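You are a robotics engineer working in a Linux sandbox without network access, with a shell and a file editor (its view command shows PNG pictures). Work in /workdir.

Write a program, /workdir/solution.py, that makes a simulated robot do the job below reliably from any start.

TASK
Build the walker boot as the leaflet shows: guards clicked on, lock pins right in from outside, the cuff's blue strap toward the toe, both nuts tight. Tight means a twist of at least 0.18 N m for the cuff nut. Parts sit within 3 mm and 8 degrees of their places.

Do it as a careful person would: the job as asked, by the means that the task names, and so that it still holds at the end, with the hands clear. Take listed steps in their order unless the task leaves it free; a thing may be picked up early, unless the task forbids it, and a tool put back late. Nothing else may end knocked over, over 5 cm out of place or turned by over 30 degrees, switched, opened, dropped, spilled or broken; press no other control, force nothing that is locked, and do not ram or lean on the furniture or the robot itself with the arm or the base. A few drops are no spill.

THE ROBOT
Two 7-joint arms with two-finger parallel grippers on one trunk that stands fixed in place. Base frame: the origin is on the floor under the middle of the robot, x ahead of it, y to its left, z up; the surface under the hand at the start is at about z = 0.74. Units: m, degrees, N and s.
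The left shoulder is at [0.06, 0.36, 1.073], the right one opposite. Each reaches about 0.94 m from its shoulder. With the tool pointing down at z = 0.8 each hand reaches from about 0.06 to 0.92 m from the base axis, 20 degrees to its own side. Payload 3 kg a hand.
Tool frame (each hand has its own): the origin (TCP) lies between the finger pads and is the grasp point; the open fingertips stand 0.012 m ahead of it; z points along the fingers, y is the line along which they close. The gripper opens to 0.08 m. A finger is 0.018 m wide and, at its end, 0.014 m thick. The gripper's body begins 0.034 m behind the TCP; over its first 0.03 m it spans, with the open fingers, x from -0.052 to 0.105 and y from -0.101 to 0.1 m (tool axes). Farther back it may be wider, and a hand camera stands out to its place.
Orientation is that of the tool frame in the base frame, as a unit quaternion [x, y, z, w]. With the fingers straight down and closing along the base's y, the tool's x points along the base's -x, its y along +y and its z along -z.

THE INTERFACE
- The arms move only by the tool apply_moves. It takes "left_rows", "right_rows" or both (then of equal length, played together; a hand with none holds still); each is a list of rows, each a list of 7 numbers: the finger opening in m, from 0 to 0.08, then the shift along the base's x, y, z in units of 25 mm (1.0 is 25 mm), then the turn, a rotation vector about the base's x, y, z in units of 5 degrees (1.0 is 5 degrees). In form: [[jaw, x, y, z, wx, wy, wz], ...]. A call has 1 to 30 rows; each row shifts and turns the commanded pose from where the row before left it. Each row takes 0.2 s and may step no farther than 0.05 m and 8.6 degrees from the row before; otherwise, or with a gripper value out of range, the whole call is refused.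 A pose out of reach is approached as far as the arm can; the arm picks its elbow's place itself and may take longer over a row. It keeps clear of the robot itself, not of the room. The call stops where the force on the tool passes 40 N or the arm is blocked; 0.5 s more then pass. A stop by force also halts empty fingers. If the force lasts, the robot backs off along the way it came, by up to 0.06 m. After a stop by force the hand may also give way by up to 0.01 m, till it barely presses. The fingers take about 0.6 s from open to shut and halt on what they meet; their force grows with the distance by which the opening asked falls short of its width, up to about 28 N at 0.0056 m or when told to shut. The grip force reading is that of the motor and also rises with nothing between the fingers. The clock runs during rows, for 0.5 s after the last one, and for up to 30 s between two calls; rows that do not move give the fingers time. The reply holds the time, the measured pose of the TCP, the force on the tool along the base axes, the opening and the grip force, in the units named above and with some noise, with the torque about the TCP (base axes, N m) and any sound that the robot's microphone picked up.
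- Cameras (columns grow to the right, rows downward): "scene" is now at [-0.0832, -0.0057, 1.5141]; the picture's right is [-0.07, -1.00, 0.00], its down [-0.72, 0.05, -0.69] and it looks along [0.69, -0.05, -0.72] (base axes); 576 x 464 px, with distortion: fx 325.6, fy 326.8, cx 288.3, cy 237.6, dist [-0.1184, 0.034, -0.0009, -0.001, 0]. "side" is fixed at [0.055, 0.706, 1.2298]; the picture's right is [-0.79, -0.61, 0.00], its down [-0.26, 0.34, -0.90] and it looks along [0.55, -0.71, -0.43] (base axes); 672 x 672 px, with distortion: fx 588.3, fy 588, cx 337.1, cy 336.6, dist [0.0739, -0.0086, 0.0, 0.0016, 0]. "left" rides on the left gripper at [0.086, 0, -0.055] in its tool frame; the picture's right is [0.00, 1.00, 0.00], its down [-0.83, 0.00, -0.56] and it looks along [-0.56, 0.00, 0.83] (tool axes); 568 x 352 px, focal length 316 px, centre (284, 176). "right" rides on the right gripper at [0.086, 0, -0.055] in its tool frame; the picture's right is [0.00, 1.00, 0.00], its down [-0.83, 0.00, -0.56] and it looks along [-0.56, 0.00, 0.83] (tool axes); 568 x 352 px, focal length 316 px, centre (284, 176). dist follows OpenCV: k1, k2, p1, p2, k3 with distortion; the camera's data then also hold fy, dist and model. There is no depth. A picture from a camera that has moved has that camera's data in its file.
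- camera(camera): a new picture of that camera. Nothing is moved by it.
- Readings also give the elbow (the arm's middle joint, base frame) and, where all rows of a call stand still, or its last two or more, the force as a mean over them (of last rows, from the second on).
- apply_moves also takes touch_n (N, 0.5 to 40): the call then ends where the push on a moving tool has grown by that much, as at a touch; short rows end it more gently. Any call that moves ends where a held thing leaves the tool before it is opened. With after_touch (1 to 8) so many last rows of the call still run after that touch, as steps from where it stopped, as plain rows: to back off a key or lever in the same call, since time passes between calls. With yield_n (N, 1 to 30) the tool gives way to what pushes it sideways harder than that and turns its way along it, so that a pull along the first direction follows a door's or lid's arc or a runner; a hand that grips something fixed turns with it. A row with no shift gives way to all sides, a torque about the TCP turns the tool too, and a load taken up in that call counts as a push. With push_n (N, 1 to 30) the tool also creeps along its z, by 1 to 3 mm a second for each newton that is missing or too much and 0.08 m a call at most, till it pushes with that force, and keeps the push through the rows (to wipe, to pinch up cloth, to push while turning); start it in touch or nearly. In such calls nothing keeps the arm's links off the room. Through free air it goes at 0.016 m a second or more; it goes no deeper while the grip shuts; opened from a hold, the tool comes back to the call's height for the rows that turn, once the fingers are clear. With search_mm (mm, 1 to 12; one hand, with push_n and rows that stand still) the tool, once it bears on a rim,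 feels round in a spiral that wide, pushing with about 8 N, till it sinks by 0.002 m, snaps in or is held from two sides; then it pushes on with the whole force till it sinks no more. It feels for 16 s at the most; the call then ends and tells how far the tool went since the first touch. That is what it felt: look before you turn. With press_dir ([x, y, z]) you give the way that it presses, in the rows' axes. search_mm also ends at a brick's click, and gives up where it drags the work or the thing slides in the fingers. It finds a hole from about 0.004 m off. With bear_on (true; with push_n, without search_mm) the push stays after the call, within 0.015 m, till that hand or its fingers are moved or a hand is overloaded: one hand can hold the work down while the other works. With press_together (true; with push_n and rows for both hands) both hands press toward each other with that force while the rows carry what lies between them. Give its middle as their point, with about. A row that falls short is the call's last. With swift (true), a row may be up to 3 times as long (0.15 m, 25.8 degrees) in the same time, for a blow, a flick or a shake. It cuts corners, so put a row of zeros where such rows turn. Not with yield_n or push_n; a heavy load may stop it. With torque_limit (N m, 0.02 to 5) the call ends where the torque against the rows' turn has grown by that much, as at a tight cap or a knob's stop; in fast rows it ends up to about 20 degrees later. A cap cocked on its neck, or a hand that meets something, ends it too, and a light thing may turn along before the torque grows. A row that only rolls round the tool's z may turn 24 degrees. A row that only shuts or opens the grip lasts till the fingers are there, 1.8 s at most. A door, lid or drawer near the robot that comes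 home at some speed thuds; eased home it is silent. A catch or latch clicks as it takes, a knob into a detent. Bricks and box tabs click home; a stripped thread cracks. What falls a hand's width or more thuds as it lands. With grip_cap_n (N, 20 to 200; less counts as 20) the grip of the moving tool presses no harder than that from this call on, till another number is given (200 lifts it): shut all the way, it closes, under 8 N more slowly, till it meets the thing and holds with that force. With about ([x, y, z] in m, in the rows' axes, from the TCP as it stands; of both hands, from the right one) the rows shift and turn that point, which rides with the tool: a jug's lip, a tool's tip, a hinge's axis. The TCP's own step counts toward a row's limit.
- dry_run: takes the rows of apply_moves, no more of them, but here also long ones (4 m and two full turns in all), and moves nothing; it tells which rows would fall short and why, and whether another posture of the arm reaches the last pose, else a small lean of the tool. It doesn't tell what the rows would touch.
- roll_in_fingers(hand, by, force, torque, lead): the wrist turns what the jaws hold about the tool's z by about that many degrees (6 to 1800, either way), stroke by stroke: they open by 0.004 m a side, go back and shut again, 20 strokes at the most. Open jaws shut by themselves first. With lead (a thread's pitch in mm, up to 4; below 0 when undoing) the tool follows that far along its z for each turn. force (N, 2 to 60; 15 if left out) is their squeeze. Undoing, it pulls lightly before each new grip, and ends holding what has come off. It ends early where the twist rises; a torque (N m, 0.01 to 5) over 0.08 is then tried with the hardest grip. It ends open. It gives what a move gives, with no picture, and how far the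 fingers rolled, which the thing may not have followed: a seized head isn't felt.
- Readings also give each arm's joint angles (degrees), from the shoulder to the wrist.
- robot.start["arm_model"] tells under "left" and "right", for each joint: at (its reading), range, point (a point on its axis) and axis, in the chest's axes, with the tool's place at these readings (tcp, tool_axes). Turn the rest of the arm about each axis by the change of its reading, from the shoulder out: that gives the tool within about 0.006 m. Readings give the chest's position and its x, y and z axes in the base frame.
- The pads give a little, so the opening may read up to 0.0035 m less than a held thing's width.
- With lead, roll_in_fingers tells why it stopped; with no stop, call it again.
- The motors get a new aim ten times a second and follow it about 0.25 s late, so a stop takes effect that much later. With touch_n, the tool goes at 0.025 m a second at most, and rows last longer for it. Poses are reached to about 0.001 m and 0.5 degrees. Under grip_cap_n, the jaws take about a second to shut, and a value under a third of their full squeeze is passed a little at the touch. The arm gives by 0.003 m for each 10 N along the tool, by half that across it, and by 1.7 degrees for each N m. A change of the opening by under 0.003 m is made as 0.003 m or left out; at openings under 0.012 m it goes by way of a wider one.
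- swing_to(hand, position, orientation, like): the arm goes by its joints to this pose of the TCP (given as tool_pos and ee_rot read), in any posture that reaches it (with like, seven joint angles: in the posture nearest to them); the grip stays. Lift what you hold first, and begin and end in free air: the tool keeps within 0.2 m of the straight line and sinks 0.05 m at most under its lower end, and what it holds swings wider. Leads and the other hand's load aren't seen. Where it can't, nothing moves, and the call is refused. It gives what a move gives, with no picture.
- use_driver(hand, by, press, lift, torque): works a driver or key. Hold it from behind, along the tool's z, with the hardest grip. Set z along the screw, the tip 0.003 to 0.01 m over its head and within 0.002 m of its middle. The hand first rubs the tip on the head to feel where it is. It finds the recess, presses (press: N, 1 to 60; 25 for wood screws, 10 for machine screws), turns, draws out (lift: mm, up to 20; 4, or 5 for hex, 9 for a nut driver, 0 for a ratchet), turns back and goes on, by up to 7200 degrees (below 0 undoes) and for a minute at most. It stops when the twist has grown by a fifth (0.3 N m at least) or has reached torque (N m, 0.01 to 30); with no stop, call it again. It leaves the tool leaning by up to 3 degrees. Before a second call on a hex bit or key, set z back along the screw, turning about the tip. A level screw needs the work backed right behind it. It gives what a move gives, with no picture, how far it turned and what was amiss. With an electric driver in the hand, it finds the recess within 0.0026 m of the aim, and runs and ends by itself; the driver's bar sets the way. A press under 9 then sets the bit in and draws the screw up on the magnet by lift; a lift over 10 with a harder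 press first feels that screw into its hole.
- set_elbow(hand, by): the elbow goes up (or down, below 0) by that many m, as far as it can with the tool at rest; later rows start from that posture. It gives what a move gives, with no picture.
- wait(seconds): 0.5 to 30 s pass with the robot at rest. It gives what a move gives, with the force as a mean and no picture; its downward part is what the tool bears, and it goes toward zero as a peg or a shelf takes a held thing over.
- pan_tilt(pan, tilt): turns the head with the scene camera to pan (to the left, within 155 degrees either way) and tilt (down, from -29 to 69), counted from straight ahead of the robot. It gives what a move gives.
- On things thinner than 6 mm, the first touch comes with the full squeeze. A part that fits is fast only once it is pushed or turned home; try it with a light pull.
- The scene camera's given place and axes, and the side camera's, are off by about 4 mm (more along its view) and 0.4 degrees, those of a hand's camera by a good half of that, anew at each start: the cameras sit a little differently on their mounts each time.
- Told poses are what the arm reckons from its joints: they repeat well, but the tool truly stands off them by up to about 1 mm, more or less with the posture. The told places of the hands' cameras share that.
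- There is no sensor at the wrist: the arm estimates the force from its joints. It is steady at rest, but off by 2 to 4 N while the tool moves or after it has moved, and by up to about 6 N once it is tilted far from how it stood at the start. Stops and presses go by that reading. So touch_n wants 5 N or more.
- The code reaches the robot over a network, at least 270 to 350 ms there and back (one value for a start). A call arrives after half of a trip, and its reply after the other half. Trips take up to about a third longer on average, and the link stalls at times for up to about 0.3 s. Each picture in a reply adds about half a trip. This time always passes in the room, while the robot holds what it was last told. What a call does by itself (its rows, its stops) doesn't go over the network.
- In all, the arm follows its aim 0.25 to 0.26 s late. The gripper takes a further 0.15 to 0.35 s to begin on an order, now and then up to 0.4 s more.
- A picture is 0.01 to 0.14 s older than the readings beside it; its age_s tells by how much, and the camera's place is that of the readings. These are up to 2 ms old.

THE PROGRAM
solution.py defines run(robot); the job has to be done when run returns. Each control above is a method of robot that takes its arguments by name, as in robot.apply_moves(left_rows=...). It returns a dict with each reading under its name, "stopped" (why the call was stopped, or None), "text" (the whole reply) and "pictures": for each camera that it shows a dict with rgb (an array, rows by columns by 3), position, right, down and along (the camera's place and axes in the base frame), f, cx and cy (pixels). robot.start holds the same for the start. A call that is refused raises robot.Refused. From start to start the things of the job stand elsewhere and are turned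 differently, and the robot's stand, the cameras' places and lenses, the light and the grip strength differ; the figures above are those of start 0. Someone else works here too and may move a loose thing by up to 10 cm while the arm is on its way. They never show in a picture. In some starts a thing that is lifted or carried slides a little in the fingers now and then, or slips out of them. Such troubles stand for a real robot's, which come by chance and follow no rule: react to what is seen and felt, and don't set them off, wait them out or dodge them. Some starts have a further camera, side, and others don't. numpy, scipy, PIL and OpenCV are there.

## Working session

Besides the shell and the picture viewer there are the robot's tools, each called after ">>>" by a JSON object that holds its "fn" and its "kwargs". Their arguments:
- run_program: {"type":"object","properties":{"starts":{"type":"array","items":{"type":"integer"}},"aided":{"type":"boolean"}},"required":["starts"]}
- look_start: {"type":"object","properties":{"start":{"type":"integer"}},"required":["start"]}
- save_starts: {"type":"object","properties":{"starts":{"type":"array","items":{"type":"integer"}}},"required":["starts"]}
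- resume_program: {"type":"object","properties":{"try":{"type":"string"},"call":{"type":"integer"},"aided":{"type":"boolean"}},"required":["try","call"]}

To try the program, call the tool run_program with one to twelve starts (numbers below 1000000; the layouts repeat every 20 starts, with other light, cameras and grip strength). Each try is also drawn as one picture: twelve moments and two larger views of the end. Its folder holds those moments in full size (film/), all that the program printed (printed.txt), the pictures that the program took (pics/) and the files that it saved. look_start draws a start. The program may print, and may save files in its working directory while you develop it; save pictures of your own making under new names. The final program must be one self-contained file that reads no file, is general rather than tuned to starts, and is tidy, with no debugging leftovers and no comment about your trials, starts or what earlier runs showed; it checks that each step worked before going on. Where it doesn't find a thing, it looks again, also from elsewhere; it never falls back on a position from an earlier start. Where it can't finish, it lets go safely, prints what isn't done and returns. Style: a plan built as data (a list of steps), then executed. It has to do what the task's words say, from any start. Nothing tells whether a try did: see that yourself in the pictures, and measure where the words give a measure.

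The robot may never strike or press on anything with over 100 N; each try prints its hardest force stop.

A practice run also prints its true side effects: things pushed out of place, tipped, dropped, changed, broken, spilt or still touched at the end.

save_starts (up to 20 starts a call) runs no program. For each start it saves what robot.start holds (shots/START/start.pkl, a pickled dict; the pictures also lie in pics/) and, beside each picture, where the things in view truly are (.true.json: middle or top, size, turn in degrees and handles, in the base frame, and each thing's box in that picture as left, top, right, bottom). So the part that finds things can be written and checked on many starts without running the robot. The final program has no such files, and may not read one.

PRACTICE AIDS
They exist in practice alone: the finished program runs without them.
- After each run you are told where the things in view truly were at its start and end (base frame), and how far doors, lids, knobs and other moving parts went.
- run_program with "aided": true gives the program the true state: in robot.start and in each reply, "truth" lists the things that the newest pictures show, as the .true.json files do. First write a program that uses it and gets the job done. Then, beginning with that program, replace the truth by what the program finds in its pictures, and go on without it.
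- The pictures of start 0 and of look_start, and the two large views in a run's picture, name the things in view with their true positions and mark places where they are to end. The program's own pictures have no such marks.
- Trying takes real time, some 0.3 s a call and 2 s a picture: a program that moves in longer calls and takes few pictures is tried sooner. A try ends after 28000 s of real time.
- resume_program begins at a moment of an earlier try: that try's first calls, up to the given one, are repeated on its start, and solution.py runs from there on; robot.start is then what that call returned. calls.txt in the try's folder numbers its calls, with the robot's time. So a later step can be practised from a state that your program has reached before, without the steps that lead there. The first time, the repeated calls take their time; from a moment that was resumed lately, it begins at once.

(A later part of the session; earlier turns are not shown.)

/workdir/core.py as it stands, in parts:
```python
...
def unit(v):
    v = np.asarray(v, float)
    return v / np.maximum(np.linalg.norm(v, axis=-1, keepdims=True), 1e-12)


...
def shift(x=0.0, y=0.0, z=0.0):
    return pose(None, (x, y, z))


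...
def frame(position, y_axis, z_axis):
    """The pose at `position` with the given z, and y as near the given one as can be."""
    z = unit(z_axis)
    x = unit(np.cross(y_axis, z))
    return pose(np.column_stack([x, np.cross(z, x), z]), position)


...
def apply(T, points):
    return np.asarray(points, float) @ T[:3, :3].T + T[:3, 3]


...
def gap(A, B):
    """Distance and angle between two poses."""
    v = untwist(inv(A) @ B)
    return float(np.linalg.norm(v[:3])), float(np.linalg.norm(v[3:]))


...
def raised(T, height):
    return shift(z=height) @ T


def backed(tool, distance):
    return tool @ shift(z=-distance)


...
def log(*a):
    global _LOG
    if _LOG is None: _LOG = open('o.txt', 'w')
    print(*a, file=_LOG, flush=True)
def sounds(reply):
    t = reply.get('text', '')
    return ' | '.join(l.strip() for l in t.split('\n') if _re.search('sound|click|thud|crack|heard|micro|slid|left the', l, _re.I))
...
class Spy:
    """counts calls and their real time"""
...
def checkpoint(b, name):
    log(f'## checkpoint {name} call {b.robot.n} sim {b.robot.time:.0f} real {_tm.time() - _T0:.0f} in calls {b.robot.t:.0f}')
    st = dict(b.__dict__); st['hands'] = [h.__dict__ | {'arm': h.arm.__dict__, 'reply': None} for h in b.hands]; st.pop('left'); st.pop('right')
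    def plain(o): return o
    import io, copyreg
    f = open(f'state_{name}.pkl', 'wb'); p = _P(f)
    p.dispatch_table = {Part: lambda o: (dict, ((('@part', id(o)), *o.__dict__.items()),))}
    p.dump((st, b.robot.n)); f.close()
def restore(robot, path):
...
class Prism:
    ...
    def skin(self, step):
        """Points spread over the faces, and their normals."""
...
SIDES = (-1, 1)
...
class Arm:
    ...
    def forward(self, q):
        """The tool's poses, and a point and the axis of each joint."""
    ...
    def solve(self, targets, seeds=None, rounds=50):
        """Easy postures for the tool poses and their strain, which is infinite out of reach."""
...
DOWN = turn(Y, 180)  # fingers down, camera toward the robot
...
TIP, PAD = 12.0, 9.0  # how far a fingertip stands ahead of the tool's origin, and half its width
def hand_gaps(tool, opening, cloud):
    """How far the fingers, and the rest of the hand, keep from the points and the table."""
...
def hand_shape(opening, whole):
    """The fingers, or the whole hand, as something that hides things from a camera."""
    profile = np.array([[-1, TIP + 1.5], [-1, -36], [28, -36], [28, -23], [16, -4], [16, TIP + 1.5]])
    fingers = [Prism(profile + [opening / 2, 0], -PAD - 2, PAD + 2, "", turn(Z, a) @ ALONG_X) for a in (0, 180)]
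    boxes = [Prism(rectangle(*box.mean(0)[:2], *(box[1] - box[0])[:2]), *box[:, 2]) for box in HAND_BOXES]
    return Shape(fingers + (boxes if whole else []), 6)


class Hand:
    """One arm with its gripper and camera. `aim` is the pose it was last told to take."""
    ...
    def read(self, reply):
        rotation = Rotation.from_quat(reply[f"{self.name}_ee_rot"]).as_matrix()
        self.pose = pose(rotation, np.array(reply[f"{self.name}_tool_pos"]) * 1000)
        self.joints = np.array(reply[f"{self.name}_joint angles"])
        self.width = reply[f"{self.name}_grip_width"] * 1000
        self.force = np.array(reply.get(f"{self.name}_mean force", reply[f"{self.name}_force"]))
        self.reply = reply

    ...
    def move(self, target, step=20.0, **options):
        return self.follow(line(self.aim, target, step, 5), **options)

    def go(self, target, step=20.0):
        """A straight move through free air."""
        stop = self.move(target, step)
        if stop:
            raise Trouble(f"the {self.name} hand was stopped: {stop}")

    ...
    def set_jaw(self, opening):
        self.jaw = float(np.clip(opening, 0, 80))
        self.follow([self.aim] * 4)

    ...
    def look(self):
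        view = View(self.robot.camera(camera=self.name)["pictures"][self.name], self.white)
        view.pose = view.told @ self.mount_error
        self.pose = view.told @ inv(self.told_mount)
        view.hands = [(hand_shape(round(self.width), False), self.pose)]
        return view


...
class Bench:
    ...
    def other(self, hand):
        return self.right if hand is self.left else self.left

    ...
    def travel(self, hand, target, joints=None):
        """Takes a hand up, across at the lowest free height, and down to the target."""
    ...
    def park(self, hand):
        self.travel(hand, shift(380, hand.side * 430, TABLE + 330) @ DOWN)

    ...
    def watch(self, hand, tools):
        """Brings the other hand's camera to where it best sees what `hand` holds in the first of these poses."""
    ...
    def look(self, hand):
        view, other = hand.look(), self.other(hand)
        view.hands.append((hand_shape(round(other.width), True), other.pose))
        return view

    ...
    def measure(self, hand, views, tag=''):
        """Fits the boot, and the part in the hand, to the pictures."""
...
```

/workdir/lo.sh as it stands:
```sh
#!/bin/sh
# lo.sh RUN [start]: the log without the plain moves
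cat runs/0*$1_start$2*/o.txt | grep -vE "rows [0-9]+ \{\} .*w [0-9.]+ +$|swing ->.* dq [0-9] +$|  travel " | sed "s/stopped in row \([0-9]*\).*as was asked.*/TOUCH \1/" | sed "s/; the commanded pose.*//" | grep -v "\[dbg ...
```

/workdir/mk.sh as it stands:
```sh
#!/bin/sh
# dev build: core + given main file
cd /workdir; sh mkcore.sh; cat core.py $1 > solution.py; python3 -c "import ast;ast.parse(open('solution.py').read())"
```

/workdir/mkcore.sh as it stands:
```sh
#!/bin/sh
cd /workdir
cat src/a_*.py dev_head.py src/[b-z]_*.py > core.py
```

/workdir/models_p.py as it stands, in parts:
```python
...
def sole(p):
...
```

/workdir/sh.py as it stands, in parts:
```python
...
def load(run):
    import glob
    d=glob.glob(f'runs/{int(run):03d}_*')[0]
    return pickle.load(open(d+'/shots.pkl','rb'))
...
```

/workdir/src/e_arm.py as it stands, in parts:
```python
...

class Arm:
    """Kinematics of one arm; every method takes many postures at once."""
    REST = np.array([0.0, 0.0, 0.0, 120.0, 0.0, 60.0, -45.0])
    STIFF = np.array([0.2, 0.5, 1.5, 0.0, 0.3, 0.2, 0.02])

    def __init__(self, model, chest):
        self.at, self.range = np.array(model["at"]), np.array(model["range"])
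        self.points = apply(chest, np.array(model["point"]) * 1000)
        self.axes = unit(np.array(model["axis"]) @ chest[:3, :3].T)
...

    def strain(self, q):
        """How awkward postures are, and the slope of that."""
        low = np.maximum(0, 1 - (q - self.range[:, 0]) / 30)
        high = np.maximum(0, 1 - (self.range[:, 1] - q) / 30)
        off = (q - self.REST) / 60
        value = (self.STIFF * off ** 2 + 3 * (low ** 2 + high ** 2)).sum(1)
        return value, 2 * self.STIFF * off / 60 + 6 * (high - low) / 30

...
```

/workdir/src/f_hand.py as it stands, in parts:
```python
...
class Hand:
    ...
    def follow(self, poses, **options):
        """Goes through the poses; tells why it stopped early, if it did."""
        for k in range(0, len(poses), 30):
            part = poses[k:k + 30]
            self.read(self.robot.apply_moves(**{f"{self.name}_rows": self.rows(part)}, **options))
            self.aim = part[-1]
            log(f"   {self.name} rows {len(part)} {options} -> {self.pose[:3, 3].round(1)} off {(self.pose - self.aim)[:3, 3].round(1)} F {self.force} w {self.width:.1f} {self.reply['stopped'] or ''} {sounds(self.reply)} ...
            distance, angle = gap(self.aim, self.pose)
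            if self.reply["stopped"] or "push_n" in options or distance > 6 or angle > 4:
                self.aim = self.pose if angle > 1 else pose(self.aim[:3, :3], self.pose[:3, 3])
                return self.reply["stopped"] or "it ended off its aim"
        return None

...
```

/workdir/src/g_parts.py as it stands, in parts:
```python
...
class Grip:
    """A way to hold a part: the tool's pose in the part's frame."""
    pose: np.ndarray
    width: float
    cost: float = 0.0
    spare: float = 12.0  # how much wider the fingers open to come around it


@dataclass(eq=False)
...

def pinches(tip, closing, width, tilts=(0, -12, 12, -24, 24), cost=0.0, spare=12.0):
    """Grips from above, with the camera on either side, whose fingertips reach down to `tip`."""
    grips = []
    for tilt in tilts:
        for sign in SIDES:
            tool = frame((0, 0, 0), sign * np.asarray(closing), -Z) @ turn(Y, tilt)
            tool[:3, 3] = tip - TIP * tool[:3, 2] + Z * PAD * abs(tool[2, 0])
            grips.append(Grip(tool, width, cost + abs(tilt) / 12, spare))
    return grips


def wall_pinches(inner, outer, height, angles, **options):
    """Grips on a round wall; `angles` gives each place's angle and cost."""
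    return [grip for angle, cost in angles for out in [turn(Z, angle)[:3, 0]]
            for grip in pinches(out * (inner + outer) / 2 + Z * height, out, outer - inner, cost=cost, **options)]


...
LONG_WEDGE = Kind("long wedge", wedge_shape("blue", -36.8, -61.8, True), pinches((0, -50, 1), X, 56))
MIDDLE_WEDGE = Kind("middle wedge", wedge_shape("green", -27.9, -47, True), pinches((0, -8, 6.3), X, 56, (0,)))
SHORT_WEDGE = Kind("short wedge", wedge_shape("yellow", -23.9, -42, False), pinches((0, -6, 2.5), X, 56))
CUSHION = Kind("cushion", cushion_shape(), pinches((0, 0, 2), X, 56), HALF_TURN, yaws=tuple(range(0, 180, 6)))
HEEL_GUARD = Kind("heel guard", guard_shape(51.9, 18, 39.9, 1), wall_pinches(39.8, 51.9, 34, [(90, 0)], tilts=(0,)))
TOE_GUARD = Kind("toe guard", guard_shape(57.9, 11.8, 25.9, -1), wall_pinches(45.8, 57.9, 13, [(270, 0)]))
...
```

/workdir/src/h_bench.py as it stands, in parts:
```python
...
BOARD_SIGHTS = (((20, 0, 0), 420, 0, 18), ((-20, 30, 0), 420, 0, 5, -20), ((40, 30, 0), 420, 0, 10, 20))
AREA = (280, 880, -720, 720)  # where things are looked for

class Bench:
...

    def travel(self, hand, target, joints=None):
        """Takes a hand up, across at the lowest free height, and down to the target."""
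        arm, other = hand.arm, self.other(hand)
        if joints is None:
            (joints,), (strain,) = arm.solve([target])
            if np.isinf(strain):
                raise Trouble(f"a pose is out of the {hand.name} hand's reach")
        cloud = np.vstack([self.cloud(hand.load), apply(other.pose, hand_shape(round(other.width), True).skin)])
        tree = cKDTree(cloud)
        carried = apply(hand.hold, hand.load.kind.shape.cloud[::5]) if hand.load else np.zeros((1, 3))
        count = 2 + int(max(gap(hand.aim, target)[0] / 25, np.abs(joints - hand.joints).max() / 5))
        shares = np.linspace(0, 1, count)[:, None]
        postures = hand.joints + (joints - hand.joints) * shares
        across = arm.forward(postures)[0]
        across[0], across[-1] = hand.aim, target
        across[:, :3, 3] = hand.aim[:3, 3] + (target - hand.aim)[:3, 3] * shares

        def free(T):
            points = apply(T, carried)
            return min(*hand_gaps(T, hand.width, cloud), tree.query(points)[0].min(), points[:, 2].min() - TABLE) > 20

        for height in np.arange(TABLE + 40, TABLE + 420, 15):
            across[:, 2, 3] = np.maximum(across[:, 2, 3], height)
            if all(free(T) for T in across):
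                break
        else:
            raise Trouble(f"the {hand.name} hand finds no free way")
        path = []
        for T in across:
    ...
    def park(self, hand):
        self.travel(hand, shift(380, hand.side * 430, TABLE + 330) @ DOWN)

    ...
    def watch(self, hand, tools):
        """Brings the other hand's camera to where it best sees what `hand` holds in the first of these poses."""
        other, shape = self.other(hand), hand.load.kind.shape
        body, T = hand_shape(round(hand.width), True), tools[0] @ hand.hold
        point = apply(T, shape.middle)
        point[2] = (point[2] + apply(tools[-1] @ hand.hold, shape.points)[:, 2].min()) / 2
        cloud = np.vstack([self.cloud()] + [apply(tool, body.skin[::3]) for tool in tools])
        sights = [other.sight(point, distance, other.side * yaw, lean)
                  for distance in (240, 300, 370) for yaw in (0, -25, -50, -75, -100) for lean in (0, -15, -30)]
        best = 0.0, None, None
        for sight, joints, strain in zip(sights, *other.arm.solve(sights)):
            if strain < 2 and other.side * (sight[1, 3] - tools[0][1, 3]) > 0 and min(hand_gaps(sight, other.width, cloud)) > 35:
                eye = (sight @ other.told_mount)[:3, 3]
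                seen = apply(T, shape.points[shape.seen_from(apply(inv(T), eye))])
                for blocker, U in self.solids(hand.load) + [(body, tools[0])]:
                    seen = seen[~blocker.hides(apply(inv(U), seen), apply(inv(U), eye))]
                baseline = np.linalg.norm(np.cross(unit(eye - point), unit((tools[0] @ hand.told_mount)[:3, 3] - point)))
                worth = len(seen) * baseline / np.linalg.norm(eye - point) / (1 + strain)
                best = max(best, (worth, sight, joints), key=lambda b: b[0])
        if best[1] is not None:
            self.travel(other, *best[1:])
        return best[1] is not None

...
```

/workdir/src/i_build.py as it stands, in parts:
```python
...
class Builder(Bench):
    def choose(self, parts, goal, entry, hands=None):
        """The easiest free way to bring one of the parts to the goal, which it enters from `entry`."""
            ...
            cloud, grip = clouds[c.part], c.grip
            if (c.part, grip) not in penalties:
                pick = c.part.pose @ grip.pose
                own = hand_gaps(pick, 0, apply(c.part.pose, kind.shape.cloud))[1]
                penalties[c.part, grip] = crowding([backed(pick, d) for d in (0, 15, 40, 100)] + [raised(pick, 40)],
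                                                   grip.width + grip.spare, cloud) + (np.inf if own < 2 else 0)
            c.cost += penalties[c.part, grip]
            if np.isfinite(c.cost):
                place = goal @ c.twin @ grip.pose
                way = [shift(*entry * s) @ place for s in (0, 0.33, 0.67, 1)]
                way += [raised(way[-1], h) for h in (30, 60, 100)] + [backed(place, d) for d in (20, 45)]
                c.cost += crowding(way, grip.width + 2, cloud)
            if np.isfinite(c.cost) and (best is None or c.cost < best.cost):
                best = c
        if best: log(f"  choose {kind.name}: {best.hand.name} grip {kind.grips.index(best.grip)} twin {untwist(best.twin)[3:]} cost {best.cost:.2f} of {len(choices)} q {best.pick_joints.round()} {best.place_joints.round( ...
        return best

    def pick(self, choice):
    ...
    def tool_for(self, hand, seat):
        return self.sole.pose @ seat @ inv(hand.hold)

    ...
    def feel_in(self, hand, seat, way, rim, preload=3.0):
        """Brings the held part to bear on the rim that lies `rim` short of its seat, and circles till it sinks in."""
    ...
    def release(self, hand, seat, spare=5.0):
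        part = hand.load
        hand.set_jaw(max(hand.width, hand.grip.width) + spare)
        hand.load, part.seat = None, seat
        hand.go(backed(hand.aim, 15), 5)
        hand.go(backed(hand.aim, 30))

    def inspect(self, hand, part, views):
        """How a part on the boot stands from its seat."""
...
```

```bash
cd /workdir; tail -22 runs/015_start0/o.txt | cut -c1-220; cat runs/015_start0/printed.txt | tail -20; tail -12 runs/015_start0/calls.txt | cut -c1-200; grep -n "left the" runs/01[0-4]*/o.txt | cut -c1-250
```

```text
   right rows 2 {} -> [580.8 -67.7 866.2] off [ 0.1 -0.1 -0.8] F [ 2.5 -2.3 -3.5] w 80.0  
  inspect cushion off [-0.11 -0.27  0.62  0.01  0.34 -0.09] share 0.86 sole 0.87 [ 0.54 -0.06  0.02 -0.   -0.01  0.05]
   [dbg 8 inspect]
   [dbg 9 inspect]
## checkpoint 2 call 111 sim 200 real 90 in calls 88
== middle wedge
  choose middle wedge: right grip 0 twin [0. 0. 0.] cost 0.73 of 2 q [ -16.   27.   -1.  135.    3.   19. -163.] [26. 52.  1. 80. -1. 48. 12.]
  travel right h 40 rows 37 to [ 518. -532.  867.]
   right rows 30 {} -> [ 531.1 -442.2  866.7] off [ 1.  -0.2 -0.4] F [-0.3 -1.   0. ] w 80.0  
   right rows 7 {} -> [ 519.4 -531.4  866.9] off [ 1.5  1.  -0.2] F [ 0.4 -1.1 -0.6] w 80.0  
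   right swing -> [ 517.7 -532.2  867.2] q [ -21.   11.   -0.  139.    0.   32. -164.] dq 2  
  confirm middle wedge [0.81] (523.7,-504.6,746.6) yaw 54.0 tilt 2.5 moved [2.8 1.4]
   right rows 4 {} -> [ 532.6 -509.5  804.4] off [-0.1  0.4 -0.1] F [ 2.1 -1.2 -1.2] w 80.0  
  confirm middle wedge [0.84, 0.74] (523.9,-505.0,748.0) yaw 53.1 tilt 1.7 moved [1.4 2.6]
   [dbg 10 pick]
   right rows 4 {} -> [ 532.4 -509.7  804.7] off [-0.3  0.2  0.2] F [ 2.27 -1.38 -2.13] w 68.0  
   right rows 1 {} -> [ 531.1 -508.9  786.6] off [0.1 0.  0.4] F [-1.1 -2.9 -0.7] w 68.0  
   right rows 5 {'touch_n': 12} -> [ 530.6 -509.1  766.4] off [-0.   0.3  0.1] F [ 1.4 -3.4 -2.2] w 68.0  
   right rows 4 {} -> [ 530.6 -509.2  766.1] off [-0.   0.2 -0.2] F [ 1.73 -3.14 -2.91] w 54.9  
   right rows 4 {} -> [ 530.4 -509.3  796.5] off [-0.2  0.1  0.2] F [ 0.  -1.7 -1.7] w 54.9  
  travel right h 115 rows 37 to [712. -33. 833.]
   right rows 30 {} -> [ 543.5 -474.4  854.9] off [-131.8 -346.    -0.1] F [-0.5 -0.2 -1.7] w 2.3 stopped in row 5 (right hand): the held thing left the tool; the commanded pose is now the measured one heard: thud | stop
Traceback (most recent call last):
  File "solution.py", line 1299, in run
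    b.travel(hand, raised(b.tool_for(hand, seat), 35), c.place_joints)
    ~~~~~~~~^^^^^^^^^^^^^^^^^^^^^^^^^^^^^^^^^^^^^^^^^^^^^^^^^^^^^^^^^^
  File "solution.py", line 1026, in travel
    raise Trouble(f"the {hand.name} hand was stopped: {stop}")
<run_path>.Trouble: the right hand was stopped: stopped in row 5 (right hand): the held thing left the tool; the commanded pose is now the measured one
112 207.9 s apply_moves
113 210.2 s apply_moves
114 211.4 s swing_to
115 211.8 s camera
116 213.5 s apply_moves
117 213.9 s camera
118 215.9 s apply_moves
119 217.0 s apply_moves
120 218.8 s apply_moves
121 220.8 s apply_moves
122 222.4 s apply_moves
123 224.4 s apply_moves
runs/013_start0/o.txt:51:   right rows 4 {} -> [ 680.  -307.   762.7] off [-0.4 -0.2  0.4] F [ 1.97 -2.15 -0.77] w 51.0 stopped in row 4 (right hand): the held thing left the tool; the commanded pose is now the measured one stopped in row 4 (right ha
runs/013_start0/o.txt:54:   right rows 12 {} -> [ 609.2 -138.1  809.8] off [ 29.4 -70.4  -7.5] F [ 1.5 -1.3 -3.1] w 50.4 stopped in row 9 (right hand): the held thing left the tool; the commanded pose is now the measured one stopped in row 9 (right h
```

View /workdir/runs/015_start0/dbg/010.jpg

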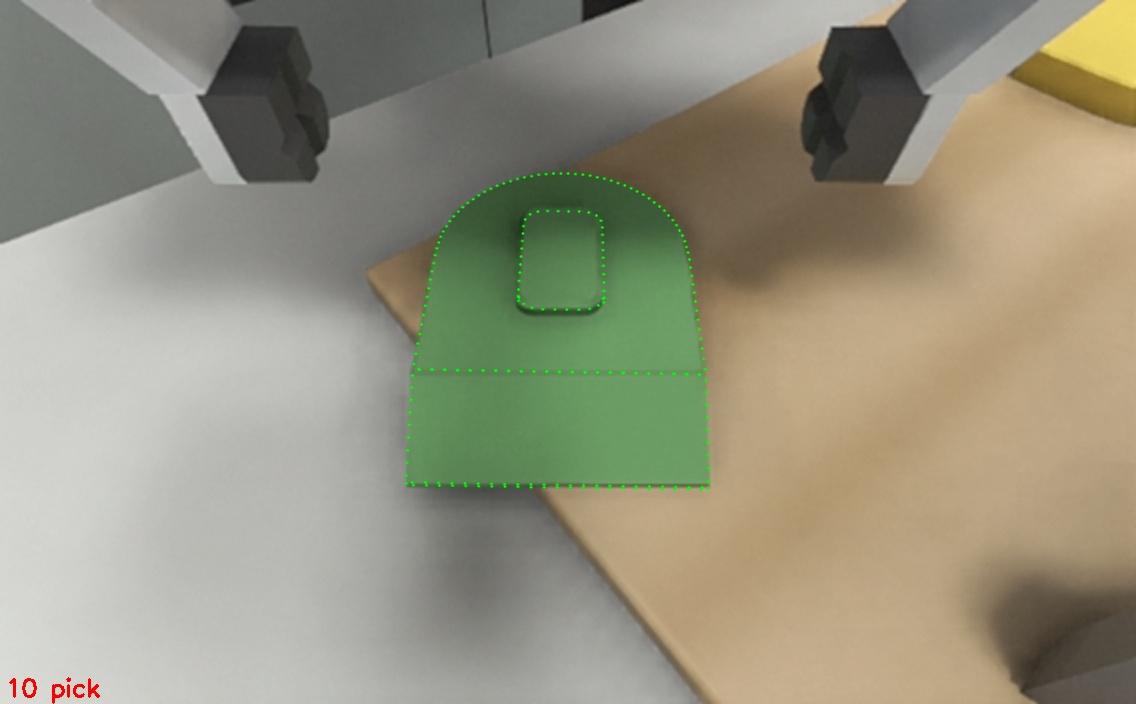

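```bash
cd /workdir; ls -la --time-style=full-iso runs/009_start*/o.txt | cut -c30-; python3 - <<'E'
import re
p='src/g_parts.py'; s=open(p).read()
s=s.replace("""    spare: float = 12.0  # how much wider the fingers open to come around it
""","""    spare: float = 12.0  # how much wider the fingers open to come around it
    short: float = 0.0  # how far short of its seat the part has to be let go
""")
s=s.replace("cost=0.0, spare=12.0):","cost=0.0, **options):").replace("cost + abs(tilt) / 12, spare))","cost + abs(tilt) / 12, **options))")
s=s.replace("""pinches((0, -8, 6.3), X, 56, (0,)))""","""
                    pinches((0, -8, 1.5), X, 56, (0,), short=7.5) + pinches((0, -8, 6.5), X, 56, (0,), 4, spare=4))""").replace("True), \n","True),\n")
s=s.replace("wall_pinches(39.8, 51.9, 34, [(90, 0)], tilts=(0,))","wall_pinches(39.8, 51.9, 29, [(90, 0)], tilts=(0,), short=4.5)")
open(p,'w').write(s)
p='src/i_build.py'; s=open(p).read()
s=s.replace("place = goal @ c.twin @ grip.pose\n","place = shift(*unit(entry) * grip.short) @ goal @ c.twin @ grip.pose\n")
open(p,'w').write(s)
E
cat > m3.py <<'E'


def run(robot):
    robot = Spy(robot)
    b = restore(robot, '/workdir/runs/015_start0/state_2.pkl')
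    for k, (kind, seat, press) in enumerate(((MIDDLE_WEDGE, shift(0, 94, 39), 0), (SHORT_WEDGE, shift(0, 94, 50), 0),
                       (HEEL_GUARD, shift(0, 90, 28), (31, 124.2, 68)), (TOE_GUARD, shift(0, -82, 28), (38.7, -117.3, 54))), 2):
        checkpoint(b, k)
        log('==', kind.name)
        c = b.choose([p for p in b.parts if p.kind is kind], b.sole.pose @ seat, 30 * Z)
        hand = c.hand; seat = seat @ c.twin; other = b.other(hand)
        b.pick(c)
        b.travel(hand, raised(b.tool_for(hand, seat), 35), c.place_joints)
        w = b.watch(hand, [hand.aim, b.tool_for(hand, seat)])
        b.measure(hand, [b.look(hand)] + [b.look(other)] * w, 'hover')
        if kind is MIDDLE_WEDGE:
            hand.go(b.tool_for(hand, raised(seat, 15)), 8)
            hand.go(b.tool_for(hand, raised(seat, c.grip.short)), 2)
        else:
            log('  in', b.feel_in(hand, seat, Z, 8 if press else 3.5, 3.5))
        b.release(hand, seat, 3)
        hand.jaw = 80; hand.go(backed(hand.aim, 40))
        b.inspect(hand, c.part, [b.look(hand)] + [b.look(other)] * w)
        if press:
            hand.set_jaw(2 * press[0] - 14.4)
            tools = [b.sole.pose @ frame((0, press[1], press[2] + TIP), s * X, -Z) for s in SIDES]
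            q, strain = hand.arm.solve(tools); j = strain.argmin(); T = tools[j]
            b.travel(hand, raised(T, 20), q[j])
            hand.go(raised(T, 8), 6)
            for i in range(14):
                hand.move(raised(hand.aim, -1.5)); log('  above', (hand.pose - T)[2, 3].round(1), hand.force, sounds(hand.reply))
                if abs(hand.force[2]) > 28: break
            hand.go(raised(T, 20), 6)
            hand.jaw = 80; hand.go(backed(hand.aim, 50))
            b.inspect(hand, c.part, [b.look(hand)] + [b.look(other)] * w)
    b.park(hand); b.park(other)
    checkpoint(b, 6)
E
sh mk.sh m3.py
```

```text
 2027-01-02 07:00:57.791570195 +0000 runs/009_start10/o.txt
 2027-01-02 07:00:52.375250871 +0000 runs/009_start13/o.txt
 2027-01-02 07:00:19.953998252 +0000 runs/009_start14/o.txt
 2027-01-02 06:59:12.310979510 +0000 runs/009_start17/o.txt
 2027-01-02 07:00:47.225999402 +0000 runs/009_start3/o.txt
 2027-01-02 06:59:13.973995469 +0000 runs/009_start4/o.txt
 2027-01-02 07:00:20.761998286 +0000 runs/009_start7/o.txt
 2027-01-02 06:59:42.133996656 +0000 runs/009_start9/o.txt
```

>>> {"fn": "resume_program", "kwargs": {"try": "015_start0", "call": 111}}

```text
start 0: the program crashed; ended at 240 s after 16 calls; force stops 0; side effects: wb wedge1 is still touched; picture: runs/016_start0/film.png
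truly, at the start (base frame, m): boot sole middle [0.627, -0.055, 0.773], turned -75.0 degrees; long heel wedge middle [0.518, -0.408, 0.755], turned -106.0 degrees; middle heel wedge middle [0.529, -0.51, 0.755], turned 53.0 degrees; short heel wedge middle [0.548, -0.313, 0.753], turned -88.0 degrees; forefoot cushion middle [0.68, -0.307, 0.753], turned -88.0 degrees; calf cuff middle [0.675, 0.314, 0.77], turned -96.0 degrees; boot upright middle [0.498, 0.316, 0.764], turned -33.0 degrees; lock pin middle [0.484, 0.176, 0.757], turned -96.0 degrees; boot upright middle [0.566, 0.309, 0.764], turned -33.0 degrees; lock pin middle [0.552, 0.17, 0.757], turned -96.0 degrees; toe guard middle [0.722, -0.446, 0.761], turned -88.0 degrees; heel guard middle [0.645, -0.448, 0.768], turned -88.0 degrees; cuff nut middle [0.636, 0.191, 0.757], turned 174.0 degrees; cuff nut middle [0.69, 0.185, 0.757], turned 174.0 degrees; boot left board middle [0.598, 0.27, 0.75], turned -96.0 degrees; boot right board middle [0.618, -0.401, 0.744], turned -88.0 degrees
truly, at the end (base frame, m): boot sole middle [0.629, -0.055, 0.773], turned -75.0 degrees; long heel wedge middle [0.704, -0.035, 0.775], turned -75.0 degrees; middle heel wedge middle [0.712, -0.033, 0.821], turned -75.0 degrees; short heel wedge middle [0.548, -0.313, 0.753], turned -88.0 degrees; forefoot cushion middle [0.581, -0.068, 0.773], turned -75.0 degrees; calf cuff middle [0.675, 0.314, 0.77], turned -96.0 degrees; boot upright middle [0.498, 0.316, 0.764], turned -33.0 degrees; lock pin middle [0.484, 0.176, 0.757], turned -96.0 degrees; boot upright middle [0.566, 0.309, 0.764], turned -33.0 degrees; lock pin middle [0.552, 0.17, 0.757], turned -96.0 degrees; toe guard middle [0.722, -0.446, 0.761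], turned -88.0 degrees; heel guard middle [0.645, -0.448, 0.768], turned -88.0 degrees; cuff nut middle [0.636, 0.191, 0.757], turned 174.0 degrees; cuff nut middle [0.69, 0.185, 0.757], turned 174.0 degrees; boot leaflet middle [0.958, -0.042, 0.873], turned -95.0 degrees; boot left board middle [0.598, 0.27, 0.75], turned -96.0 degrees
Traceback (most recent call last):
  File "solution.py", line 1304, in run
    w = b.watch(hand, [hand.aim, b.tool_for(hand, seat)])
  File "solution.py", line 1065, in watch
    self.travel(other, *best[1:])
    ~~~~~~~~~~~^^^^^^^^^^^^^^^^^^
  File "solution.py", line 1028, in travel
    raise Trouble(f"the {hand.name} hand was stopped: {stop}")
<run_path>.Trouble: the left hand was stopped: it ended off its aim
```

```bash
cd /workdir; tail -12 runs/016_start0/o.txt | cut -c1-220; grep -n "rows 30\|stopped" runs/016_start0/printed.txt | head
```

```text
   right rows 4 {} -> [ 530.8 -508.8  801.5] off [-0.2 -0.2  0.3] F [-0.23 -1.11 -1.32] w 68.0  
   right rows 1 {} -> [ 530.7 -508.8  781.7] off [-0.1  0.3  0.2] F [ 1.5 -1.7 -1. ] w 68.0  
   right rows 5 {'touch_n': 12} -> [ 530.3 -509.3  762. ] off [-0.2  0.2  0.5] F [ 2.3 -1.5 -1. ] w 68.0  
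   right rows 4 {} -> [ 530.2 -509.2  761.9] off [-0.3  0.3  0.4] F [ 2.17 -1.42 -1.  ] w 55.4  
   right rows 4 {} -> [ 530.3 -509.6  791.6] off [-0.2 -0.1  0.1] F [ 0.4 -2.8 -2.1] w 55.4  
  travel right h 115 rows 38 to [712. -33. 828.]
   right rows 30 {} -> [ 670.2 -142.3  855.2] off [ 0.1 -0.3  0.2] F [-0.2 -2.9 -1.4] w 55.4  
   right rows 8 {} -> [712.  -33.7 855.2] off [ 0.5 -0.6  0.2] F [ 0.3 -2.1 -0.7] w 55.4  
   right swing -> [711.7 -33.1 855.3] q [25. 47.  2. 81. -2. 53. 13.] dq 0  
   right rows 2 {} -> [711.7 -33.  827.5] off [ 0.2  0.1 -0.4] F [ 1.5 -1.7 -1.5] w 55.4  
  travel left h 40 rows 27 to [569.  34. 946.]
   left rows 27 {} -> [554.7  70.5 954.2] off [-14.3  36.2   8. ] F [ 0.6 -1.7  0.6] w 80.0  
12:    raise Trouble(f"the {hand.name} hand was stopped: {stop}")
13:<run_path>.Trouble: the left hand was stopped: it ended off its aim
```

```bash
cd /workdir; python3 - <<'E'
p='src/f_hand.py'; s=open(p).read()
s=s.replace("""            if self.reply["stopped"] or "push_n" in options or distance > 6 or angle > 4:
""","""            if self.reply["stopped"] or "push_n" in options or distance > 6 or angle > 4:
                if not self.reply["stopped"]: log('   TEXT', self.reply["text"].split("time_s")[0][:500], self.joints)  #DBG
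""")
open(p,'w').write(s)
E
cat > m4.py <<'E'


def run(robot):
    r = robot.wait(seconds=0.5)
    print(r['text'])
    print(robot.dry_run(left_rows=[[0.08, 0.5, -1.4, -0.3, 0, 0, 0]]))
    print(robot.dry_run(left_rows=[[0.08, 0, -1.4, 0, 0, 0, 0], [0.08, 0, -1.4, 0, 0, 0, 0],[0.08, 0, -1.4, 0, 0, 0, 0]])['text'])
    import cv2
    cv2.imwrite('sc.png', robot.camera(camera='scene')['pictures']['scene']['rgb'][..., ::-1])
E
sh mk.sh m4.py; tail -3 runs/016_start0/calls.txt
```

```text
125 233.1 s swing_to
126 234.3 s apply_moves
127 239.4 s apply_moves
```

>>> {"fn": "resume_program", "kwargs": {"try": "016_start0", "call": 127}}

```text
start 0: the program ran to its end; ended at 242 s after 4 calls; force stops 0; side effects: wb wedge1 is still touched; picture: runs/017_start0/film.png
truly, at the start (base frame, m): boot sole middle [0.627, -0.055, 0.773], turned -75.0 degrees; long heel wedge middle [0.518, -0.408, 0.755], turned -106.0 degrees; middle heel wedge middle [0.529, -0.51, 0.755], turned 53.0 degrees; short heel wedge middle [0.548, -0.313, 0.753], turned -88.0 degrees; forefoot cushion middle [0.68, -0.307, 0.753], turned -88.0 degrees; calf cuff middle [0.675, 0.314, 0.77], turned -96.0 degrees; boot upright middle [0.498, 0.316, 0.764], turned -33.0 degrees; lock pin middle [0.484, 0.176, 0.757], turned -96.0 degrees; boot upright middle [0.566, 0.309, 0.764], turned -33.0 degrees; lock pin middle [0.552, 0.17, 0.757], turned -96.0 degrees; toe guard middle [0.722, -0.446, 0.761], turned -88.0 degrees; heel guard middle [0.645, -0.448, 0.768], turned -88.0 degrees; cuff nut middle [0.636, 0.191, 0.757], turned 174.0 degrees; cuff nut middle [0.69, 0.185, 0.757], turned 174.0 degrees; boot left board middle [0.598, 0.27, 0.75], turned -96.0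 degrees; boot right board middle [0.618, -0.401, 0.744], turned -88.0 degrees
truly, at the end (base frame, m): boot sole middle [0.629, -0.055, 0.773], turned -75.0 degrees; long heel wedge middle [0.704, -0.035, 0.775], turned -75.0 degrees; middle heel wedge middle [0.712, -0.033, 0.821], turned -75.0 degrees; short heel wedge middle [0.548, -0.313, 0.753], turned -88.0 degrees; forefoot cushion middle [0.581, -0.068, 0.773], turned -75.0 degrees; calf cuff middle [0.675, 0.314, 0.77], turned -96.0 degrees; boot upright middle [0.498, 0.316, 0.764], turned -33.0 degrees; lock pin middle [0.484, 0.176, 0.757], turned -96.0 degrees; boot upright middle [0.566, 0.309, 0.764], turned -33.0 degrees; lock pin middle [0.552, 0.17, 0.757], turned -96.0 degrees; toe guard middle [0.722, -0.446, 0.761], turned -88.0 degrees; heel guard middle [0.645, -0.448, 0.768], turned -88.0 degrees; cuff nut middle [0.636, 0.191, 0.757], turned 174.0 degrees; cuff nut middle [0.69, 0.185, 0.757], turned 174.0 degrees; boot leaflet middle [0.958, -0.042, 0.873], turned -95.0 degrees; boot left board middle [0.598, 0.27, 0.75], turned -96.0 degrees
time_s: 240.7
left_tool_pos: [0.5546, 0.0703, 0.9543]
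left_ee_rot: [0.326, 0.924, -0.027, 0.196]
left_force: [0.6, -1.7, 0.7]
left_mean force: [0.59, -1.7, 0.58]
left_wrist_torque: [0.2, 0.1, 0.12]
left_grip_width: 0.08
left_finger_force: 0.1
left_joint angles: [21.1, 7.4, 8.5, 137.1, -8.4, 12.9, -1.6]
left_elbow: [0.1688, 0.3051, 1.376]
right_tool_pos: [0.7116, -0.0331, 0.8277]
right_ee_rot: [-0.13, 0.991, -0.001, -0.002]
right_force: [0.0, -0.2, -1.4]
right_mean force: [0.01, -0.12, -1.38]
right_wrist_torque: [0.01, -0.05, 0.02]
right_grip_width: 0.0554
right_finger_force: 28.1
right_joint angles: [25.3, 49.3, 1.8, 80.3, -1.8, 50.6, 12.6]
right_elbow: [0.3238, -0.2319, 1.216]
chest position: [-0.0001, 0.0001, 1.073]
chest axes: [[1.0, 0.0, 0.0], [0.0, 1.0, 0.0], [0.0, 0.0, 1.0]]
head pan, tilt: [-4.1, 46.5]
{'stopped': None, 'text': 'left hand would fall short: row 1 (row 1: the arm would meet the other arm; short by 0.038 m and 0.0 degrees; no clear posture reaches the last pose from here; it does with the tool turned by [-18.0, -24.0, -2.0] degrees about the base axes)', 'left hand would fall short': 'row 1 (row 1: the arm would meet the other arm; short by 0.038 m and 0.0 degrees; no clear posture reaches the last pose from here; it does with the tool turned by [-18.0, -24.0, -2.0] degrees about the base axes)', 'pictures': {}}
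left hand would fall short: row 1, 2, 3 (row 1: the arm would meet the other arm; short by 0.035 m and 0.0 degrees; no clear posture reaches the last pose from here)
```

```bash
cd /workdir; cat > t6.py <<'E'
import pickle
exec(open('core.py').read())
st=pickle.load(open('shots/0/start.pkl','rb'))
class R: start=st
L,Rr=Hand(R,'left',1),Hand(R,'right',-1)
out=[]
for h,q in ((L,[21.1, 7.4, 8.5, 137.1, -8.4, 12.9, -1.6]),(Rr,[25.3, 49.3, 1.8, 80.3, -1.8, 50.6, 12.6])):
    T,p,a=h.arm.forward(np.array([q])); print(p[0].round(), T[0][:3,3].round()); print(h.arm.range.T)
    pts=np.vstack([p[0],apply(T[0],[0,0,-110])]); 
    out.append((np.vstack([np.linspace(pts[i],pts[i+1],8) for i in range(7)]), apply(T[0],hand_shape(80,True).skin)))
d=np.linalg.norm(out[0][0][:,None]-out[1][0][None],axis=2); print(d.min(), np.unravel_index(d.argmin(),d.shape))
print(cKDTree(out[0][1]).query(out[1][0])[0].min(), cKDTree(out[1][1]).query(out[0][0])[0].min(), cKDTree(out[1][1]).query(out[0][1])[0].min())
E
python3 t6.py
```

```text
[[  60.  360. 1073.]
 [  60.  360. 1073.]
 [  98.  345. 1386.]
 [ 169.  305. 1376.]
 [ 419.  157. 1112.]
 [ 419.  157. 1112.]
 [ 520.   88. 1047.]] [555.  70. 954.]
[[-164.  -99. -164.    6. -164.  -33. -209.]
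 [ 164.   99.  164.  174.  164.  179.  119.]]
[[  60. -360. 1073.]
 [  60. -360. 1073.]
 [ 276. -258. 1279.]
 [ 324. -232. 1217.]
 [ 634.  -73. 1035.]
 [ 634.  -73. 1035.]
 [ 712.  -33.  928.]] [711. -33. 828.]
[[-164.  -99. -164.    6. -164.  -33. -209.]
 [ 164.   99.  164.  174.  164.  179.  119.]]
197.28717386320065 (np.int64(47), np.int64(30))
110.91815652120685 159.57458315547348 78.56508549814068
```

View /workdir/runs/017_start0/sc.png

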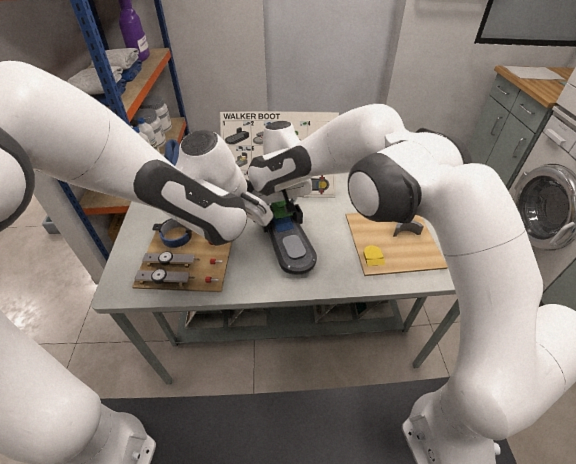

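```bash
cd /workdir; python3 - <<'E'
p='src/e_arm.py'; s=open(p).read()
s=s.replace('''    def strain(self, q):''','''    def body(self, q):
        """Points along the arm's links and over the hand in one posture, and how thick the arm is at each."""
        (tool,), (points,), _ = self.forward(np.array([q]))
        joints = [*points[2:], apply(tool, -110 * Z)]
        links = np.vstack([np.linspace(a, b, 8) for a, b in zip(joints, joints[1:])])
        hand = apply(tool, hand_shape(80, True).skin[::25])
        return np.vstack([links, hand]), np.repeat([LINK_RADIUS, 0], [len(links), len(hand)])

    def strain(self, q):''')
s=s.replace('''class Arm:''','''LINK_RADIUS = 72.0


def apart(a, b):
    """The gap between two arms' bodies."""
    return (np.linalg.norm(a[0][:, None] - b[0], axis=2) - a[1][:, None] - b[1]).min()


class Arm:''')
open(p,'w').write(s)
p='src/h_bench.py'; s=open(p).read()
s=s.replace('''        cloud = np.vstack([self.cloud(hand.load), apply(other.pose, hand_shape(round(other.width), True).skin)])
        tree = cKDTree(cloud)
        carried = apply(hand.hold, hand.load.kind.shape.cloud[::5]) if hand.load else np.zeros((1, 3))
        count = 2 + int(max(gap(hand.aim, target)[0] / 25, np.abs(joints - hand.joints).max() / 5))
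        shares = np.linspace(0, 1, count)[:, None]
        postures = hand.joints + (joints - hand.joints) * shares
''','''        count = 2 + int(max(gap(hand.aim, target)[0] / 25, np.abs(joints - hand.joints).max() / 5))
        shares = np.linspace(0, 1, count)[:, None]
        postures = hand.joints + (joints - hand.joints) * shares
        if not (other.load or hand.making_way):
            obstacle = other.arm.body(other.joints)
            if min(apart(arm.body(q), obstacle) for q in postures[::-2]) < ARM_GAP:
                self.park(other)
        cloud = np.vstack([self.cloud(hand.load), apply(other.pose, hand_shape(round(other.width), True).skin)])
        tree = cKDTree(cloud)
        carried = apply(hand.hold, hand.load.kind.shape.cloud[::5]) if hand.load else np.zeros((1, 3))
''')
s=s.replace("if not (other.load or hand.making_way):","if right_of_way and not other.load:")
s=s.replace("def travel(self, hand, target, joints=None):","def travel(self, hand, target, joints=None, right_of_way=True):")
s=s.replace("TABLE + 330) @ DOWN)","TABLE + 330) @ DOWN, right_of_way=False)")
s=s.replace("AREA = (280","ARM_GAP = 60.0  # how far the arms are kept apart\nAREA = (280")
s=s.replace('''        best = 0.0, None, None
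        for sight, joints, strain in zip(sights, *other.arm.solve(sights)):
            if strain < 2 and other.side * (sight[1, 3] - tools[0][1, 3]) > 0 and min(hand_gaps(sight, other.width, cloud)) > 35:
''','''        bodies = [hand.arm.body(q) for q in hand.arm.solve(tools, hand.joints)[0]]
        best = 0.0, None, None
        for sight, joints, strain in zip(sights, *other.arm.solve(sights)):
            if (strain < 2 and other.side * (sight[1, 3] - tools[0][1, 3]) > 0 and min(hand_gaps(sight, other.width, cloud)) > 35
                    and min(apart(other.arm.body(joints), b) for b in bodies) > ARM_GAP):
''')
s=s.replace("self.travel(other, *best[1:])","self.travel(other, *best[1:], right_of_way=False)")
open(p,'w').write(s)
E
sh mk.sh m3.py; cat >> t6.py <<'E'
print(apart(L.arm.body([21.1, 7.4, 8.5, 137.1, -8.4, 12.9, -1.6]), Rr.arm.body([25.3, 49.3, 1.8, 80.3, -1.8, 50.6, 12.6])), len(L.arm.body(np.zeros(7))[0]))
E
python3 t6.py | tail -1
```

```text
51.187669472623824 126
```

>>> {"fn": "resume_program", "kwargs": {"try": "015_start0", "call": 111}}

```text
start 0: the program crashed; ended at 257 s after 32 calls; force stops 0; side effects: none; picture: runs/018_start0/film.png
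truly, at the start (base frame, m): boot sole middle [0.627, -0.055, 0.773], turned -75.0 degrees; long heel wedge middle [0.518, -0.408, 0.755], turned -106.0 degrees; middle heel wedge middle [0.529, -0.51, 0.755], turned 53.0 degrees; short heel wedge middle [0.548, -0.313, 0.753], turned -88.0 degrees; forefoot cushion middle [0.68, -0.307, 0.753], turned -88.0 degrees; calf cuff middle [0.675, 0.314, 0.77], turned -96.0 degrees; boot upright middle [0.498, 0.316, 0.764], turned -33.0 degrees; lock pin middle [0.484, 0.176, 0.757], turned -96.0 degrees; boot upright middle [0.566, 0.309, 0.764], turned -33.0 degrees; lock pin middle [0.552, 0.17, 0.757], turned -96.0 degrees; toe guard middle [0.722, -0.446, 0.761], turned -88.0 degrees; heel guard middle [0.645, -0.448, 0.768], turned -88.0 degrees; cuff nut middle [0.636, 0.191, 0.757], turned 174.0 degrees; cuff nut middle [0.69, 0.185, 0.757], turned 174.0 degrees; boot left board middle [0.598, 0.27, 0.75], turned -96.0 degrees; boot right board middle [0.618, -0.401, 0.744], turned -88.0 degrees
truly, at the end (base frame, m): boot sole middle [0.629, -0.055, 0.773], turned -75.0 degrees; long heel wedge middle [0.704, -0.035, 0.775], turned -75.0 degrees; middle heel wedge middle [0.712, -0.033, 0.786], turned -75.0 degrees; short heel wedge middle [0.542, -0.374, 0.753], turned -84.0 degrees; forefoot cushion middle [0.581, -0.068, 0.773], turned -75.0 degrees; calf cuff middle [0.675, 0.314, 0.77], turned -96.0 degrees; boot upright middle [0.498, 0.316, 0.764], turned -33.0 degrees; lock pin middle [0.484, 0.176, 0.757], turned -96.0 degrees; boot upright middle [0.566, 0.309, 0.764], turned -33.0 degrees; lock pin middle [0.552, 0.17, 0.757], turned -96.0 degrees; toe guard middle [0.722, -0.446, 0.761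], turned -88.0 degrees; heel guard middle [0.645, -0.448, 0.768], turned -88.0 degrees; cuff nut middle [0.636, 0.191, 0.757], turned 174.0 degrees; cuff nut middle [0.69, 0.185, 0.757], turned 174.0 degrees; boot right board middle [0.618, -0.401, 0.744], turned -88.0 degrees; boot left board middle [0.598, 0.27, 0.75], turned -96.0 degrees
Traceback (most recent call last):
  File "solution.py", line 1326, in run
    b.pick(c)
    ~~~~~~^^^
  File "solution.py", line 1253, in pick
    self.confirm(part, views)
    ~~~~~~~~~~~~^^^^^^^^^^^^^
  File "solution.py", line 1178, in confirm
    raise Trouble(f"the {part.kind.name} is not where it was")
<run_path>.Trouble: the short wedge is not where it was
```

```bash
cd /workdir; sh lo.sh 18
```

```text
## checkpoint 2 call 111 sim 0 real 0 in calls 0
== middle wedge
  choose middle wedge: right grip 0 twin [0. 0. 0.] cost 0.75 of 4 q [ -16.   28.   -1.  135.    3.   19. -163.] [26. 53.  1. 79. -1. 48. 12.]
  confirm middle wedge [0.88] (523.8,-505.2,748.1) yaw 52.9 tilt 1.3 moved [1.3 2. ]
  confirm middle wedge [0.84, 0.67] (523.9,-504.9,748.1) yaw 53.1 tilt 1.3 moved [0.2 0.3]
   right rows 5 {'touch_n': 12} -> [ 530.6 -509.1  761.8] off [0.1 0.4 0.2] F [ 1.8 -1.6 -1.6] w 68.0  
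   left swing -> [571.8 134.3 981.9] q [ 12.   2.  14. 138.  44.  17. -65.] dq 10  
  measure boot [[(342, 314), (689, 607)]] [-0.82 -0.17  0.14  0.   -0.    0.04] held [(182, 71), (159, 99)] [ 0.95 -0.21 -0.08  0.3  -1.23 -0.34] cam [array([-0.42, -0.16, -0.6 ,  0.05, -0.11,  0.  ])
  inspect middle wedge off [ 0.3  -0.11  0.37 -0.95 -0.26 -0.29] share 0.82 sole 0.88 [ 0.69  0.02 -0.01  0.    0.    0.04]
## checkpoint 3 call 138 sim 248 real 54 in calls 52
== short wedge
  choose short wedge: right grip 0 twin [0. 0. 0.] cost 0.66 of 10 q [  5.  27.   0. 137.  -3.  16.   6.] [26. 52.  1. 79. -1. 49. 12.]
  confirm short wedge [0.92] (553.8,-313.0,747.7) yaw -88.5 tilt 0.4 moved [0.7 1.1]
  confirm short wedge [0.93, 0.05] (553.7,-313.5,747.9) yaw -88.5 tilt 0.4 moved [0.5 0.1]
```

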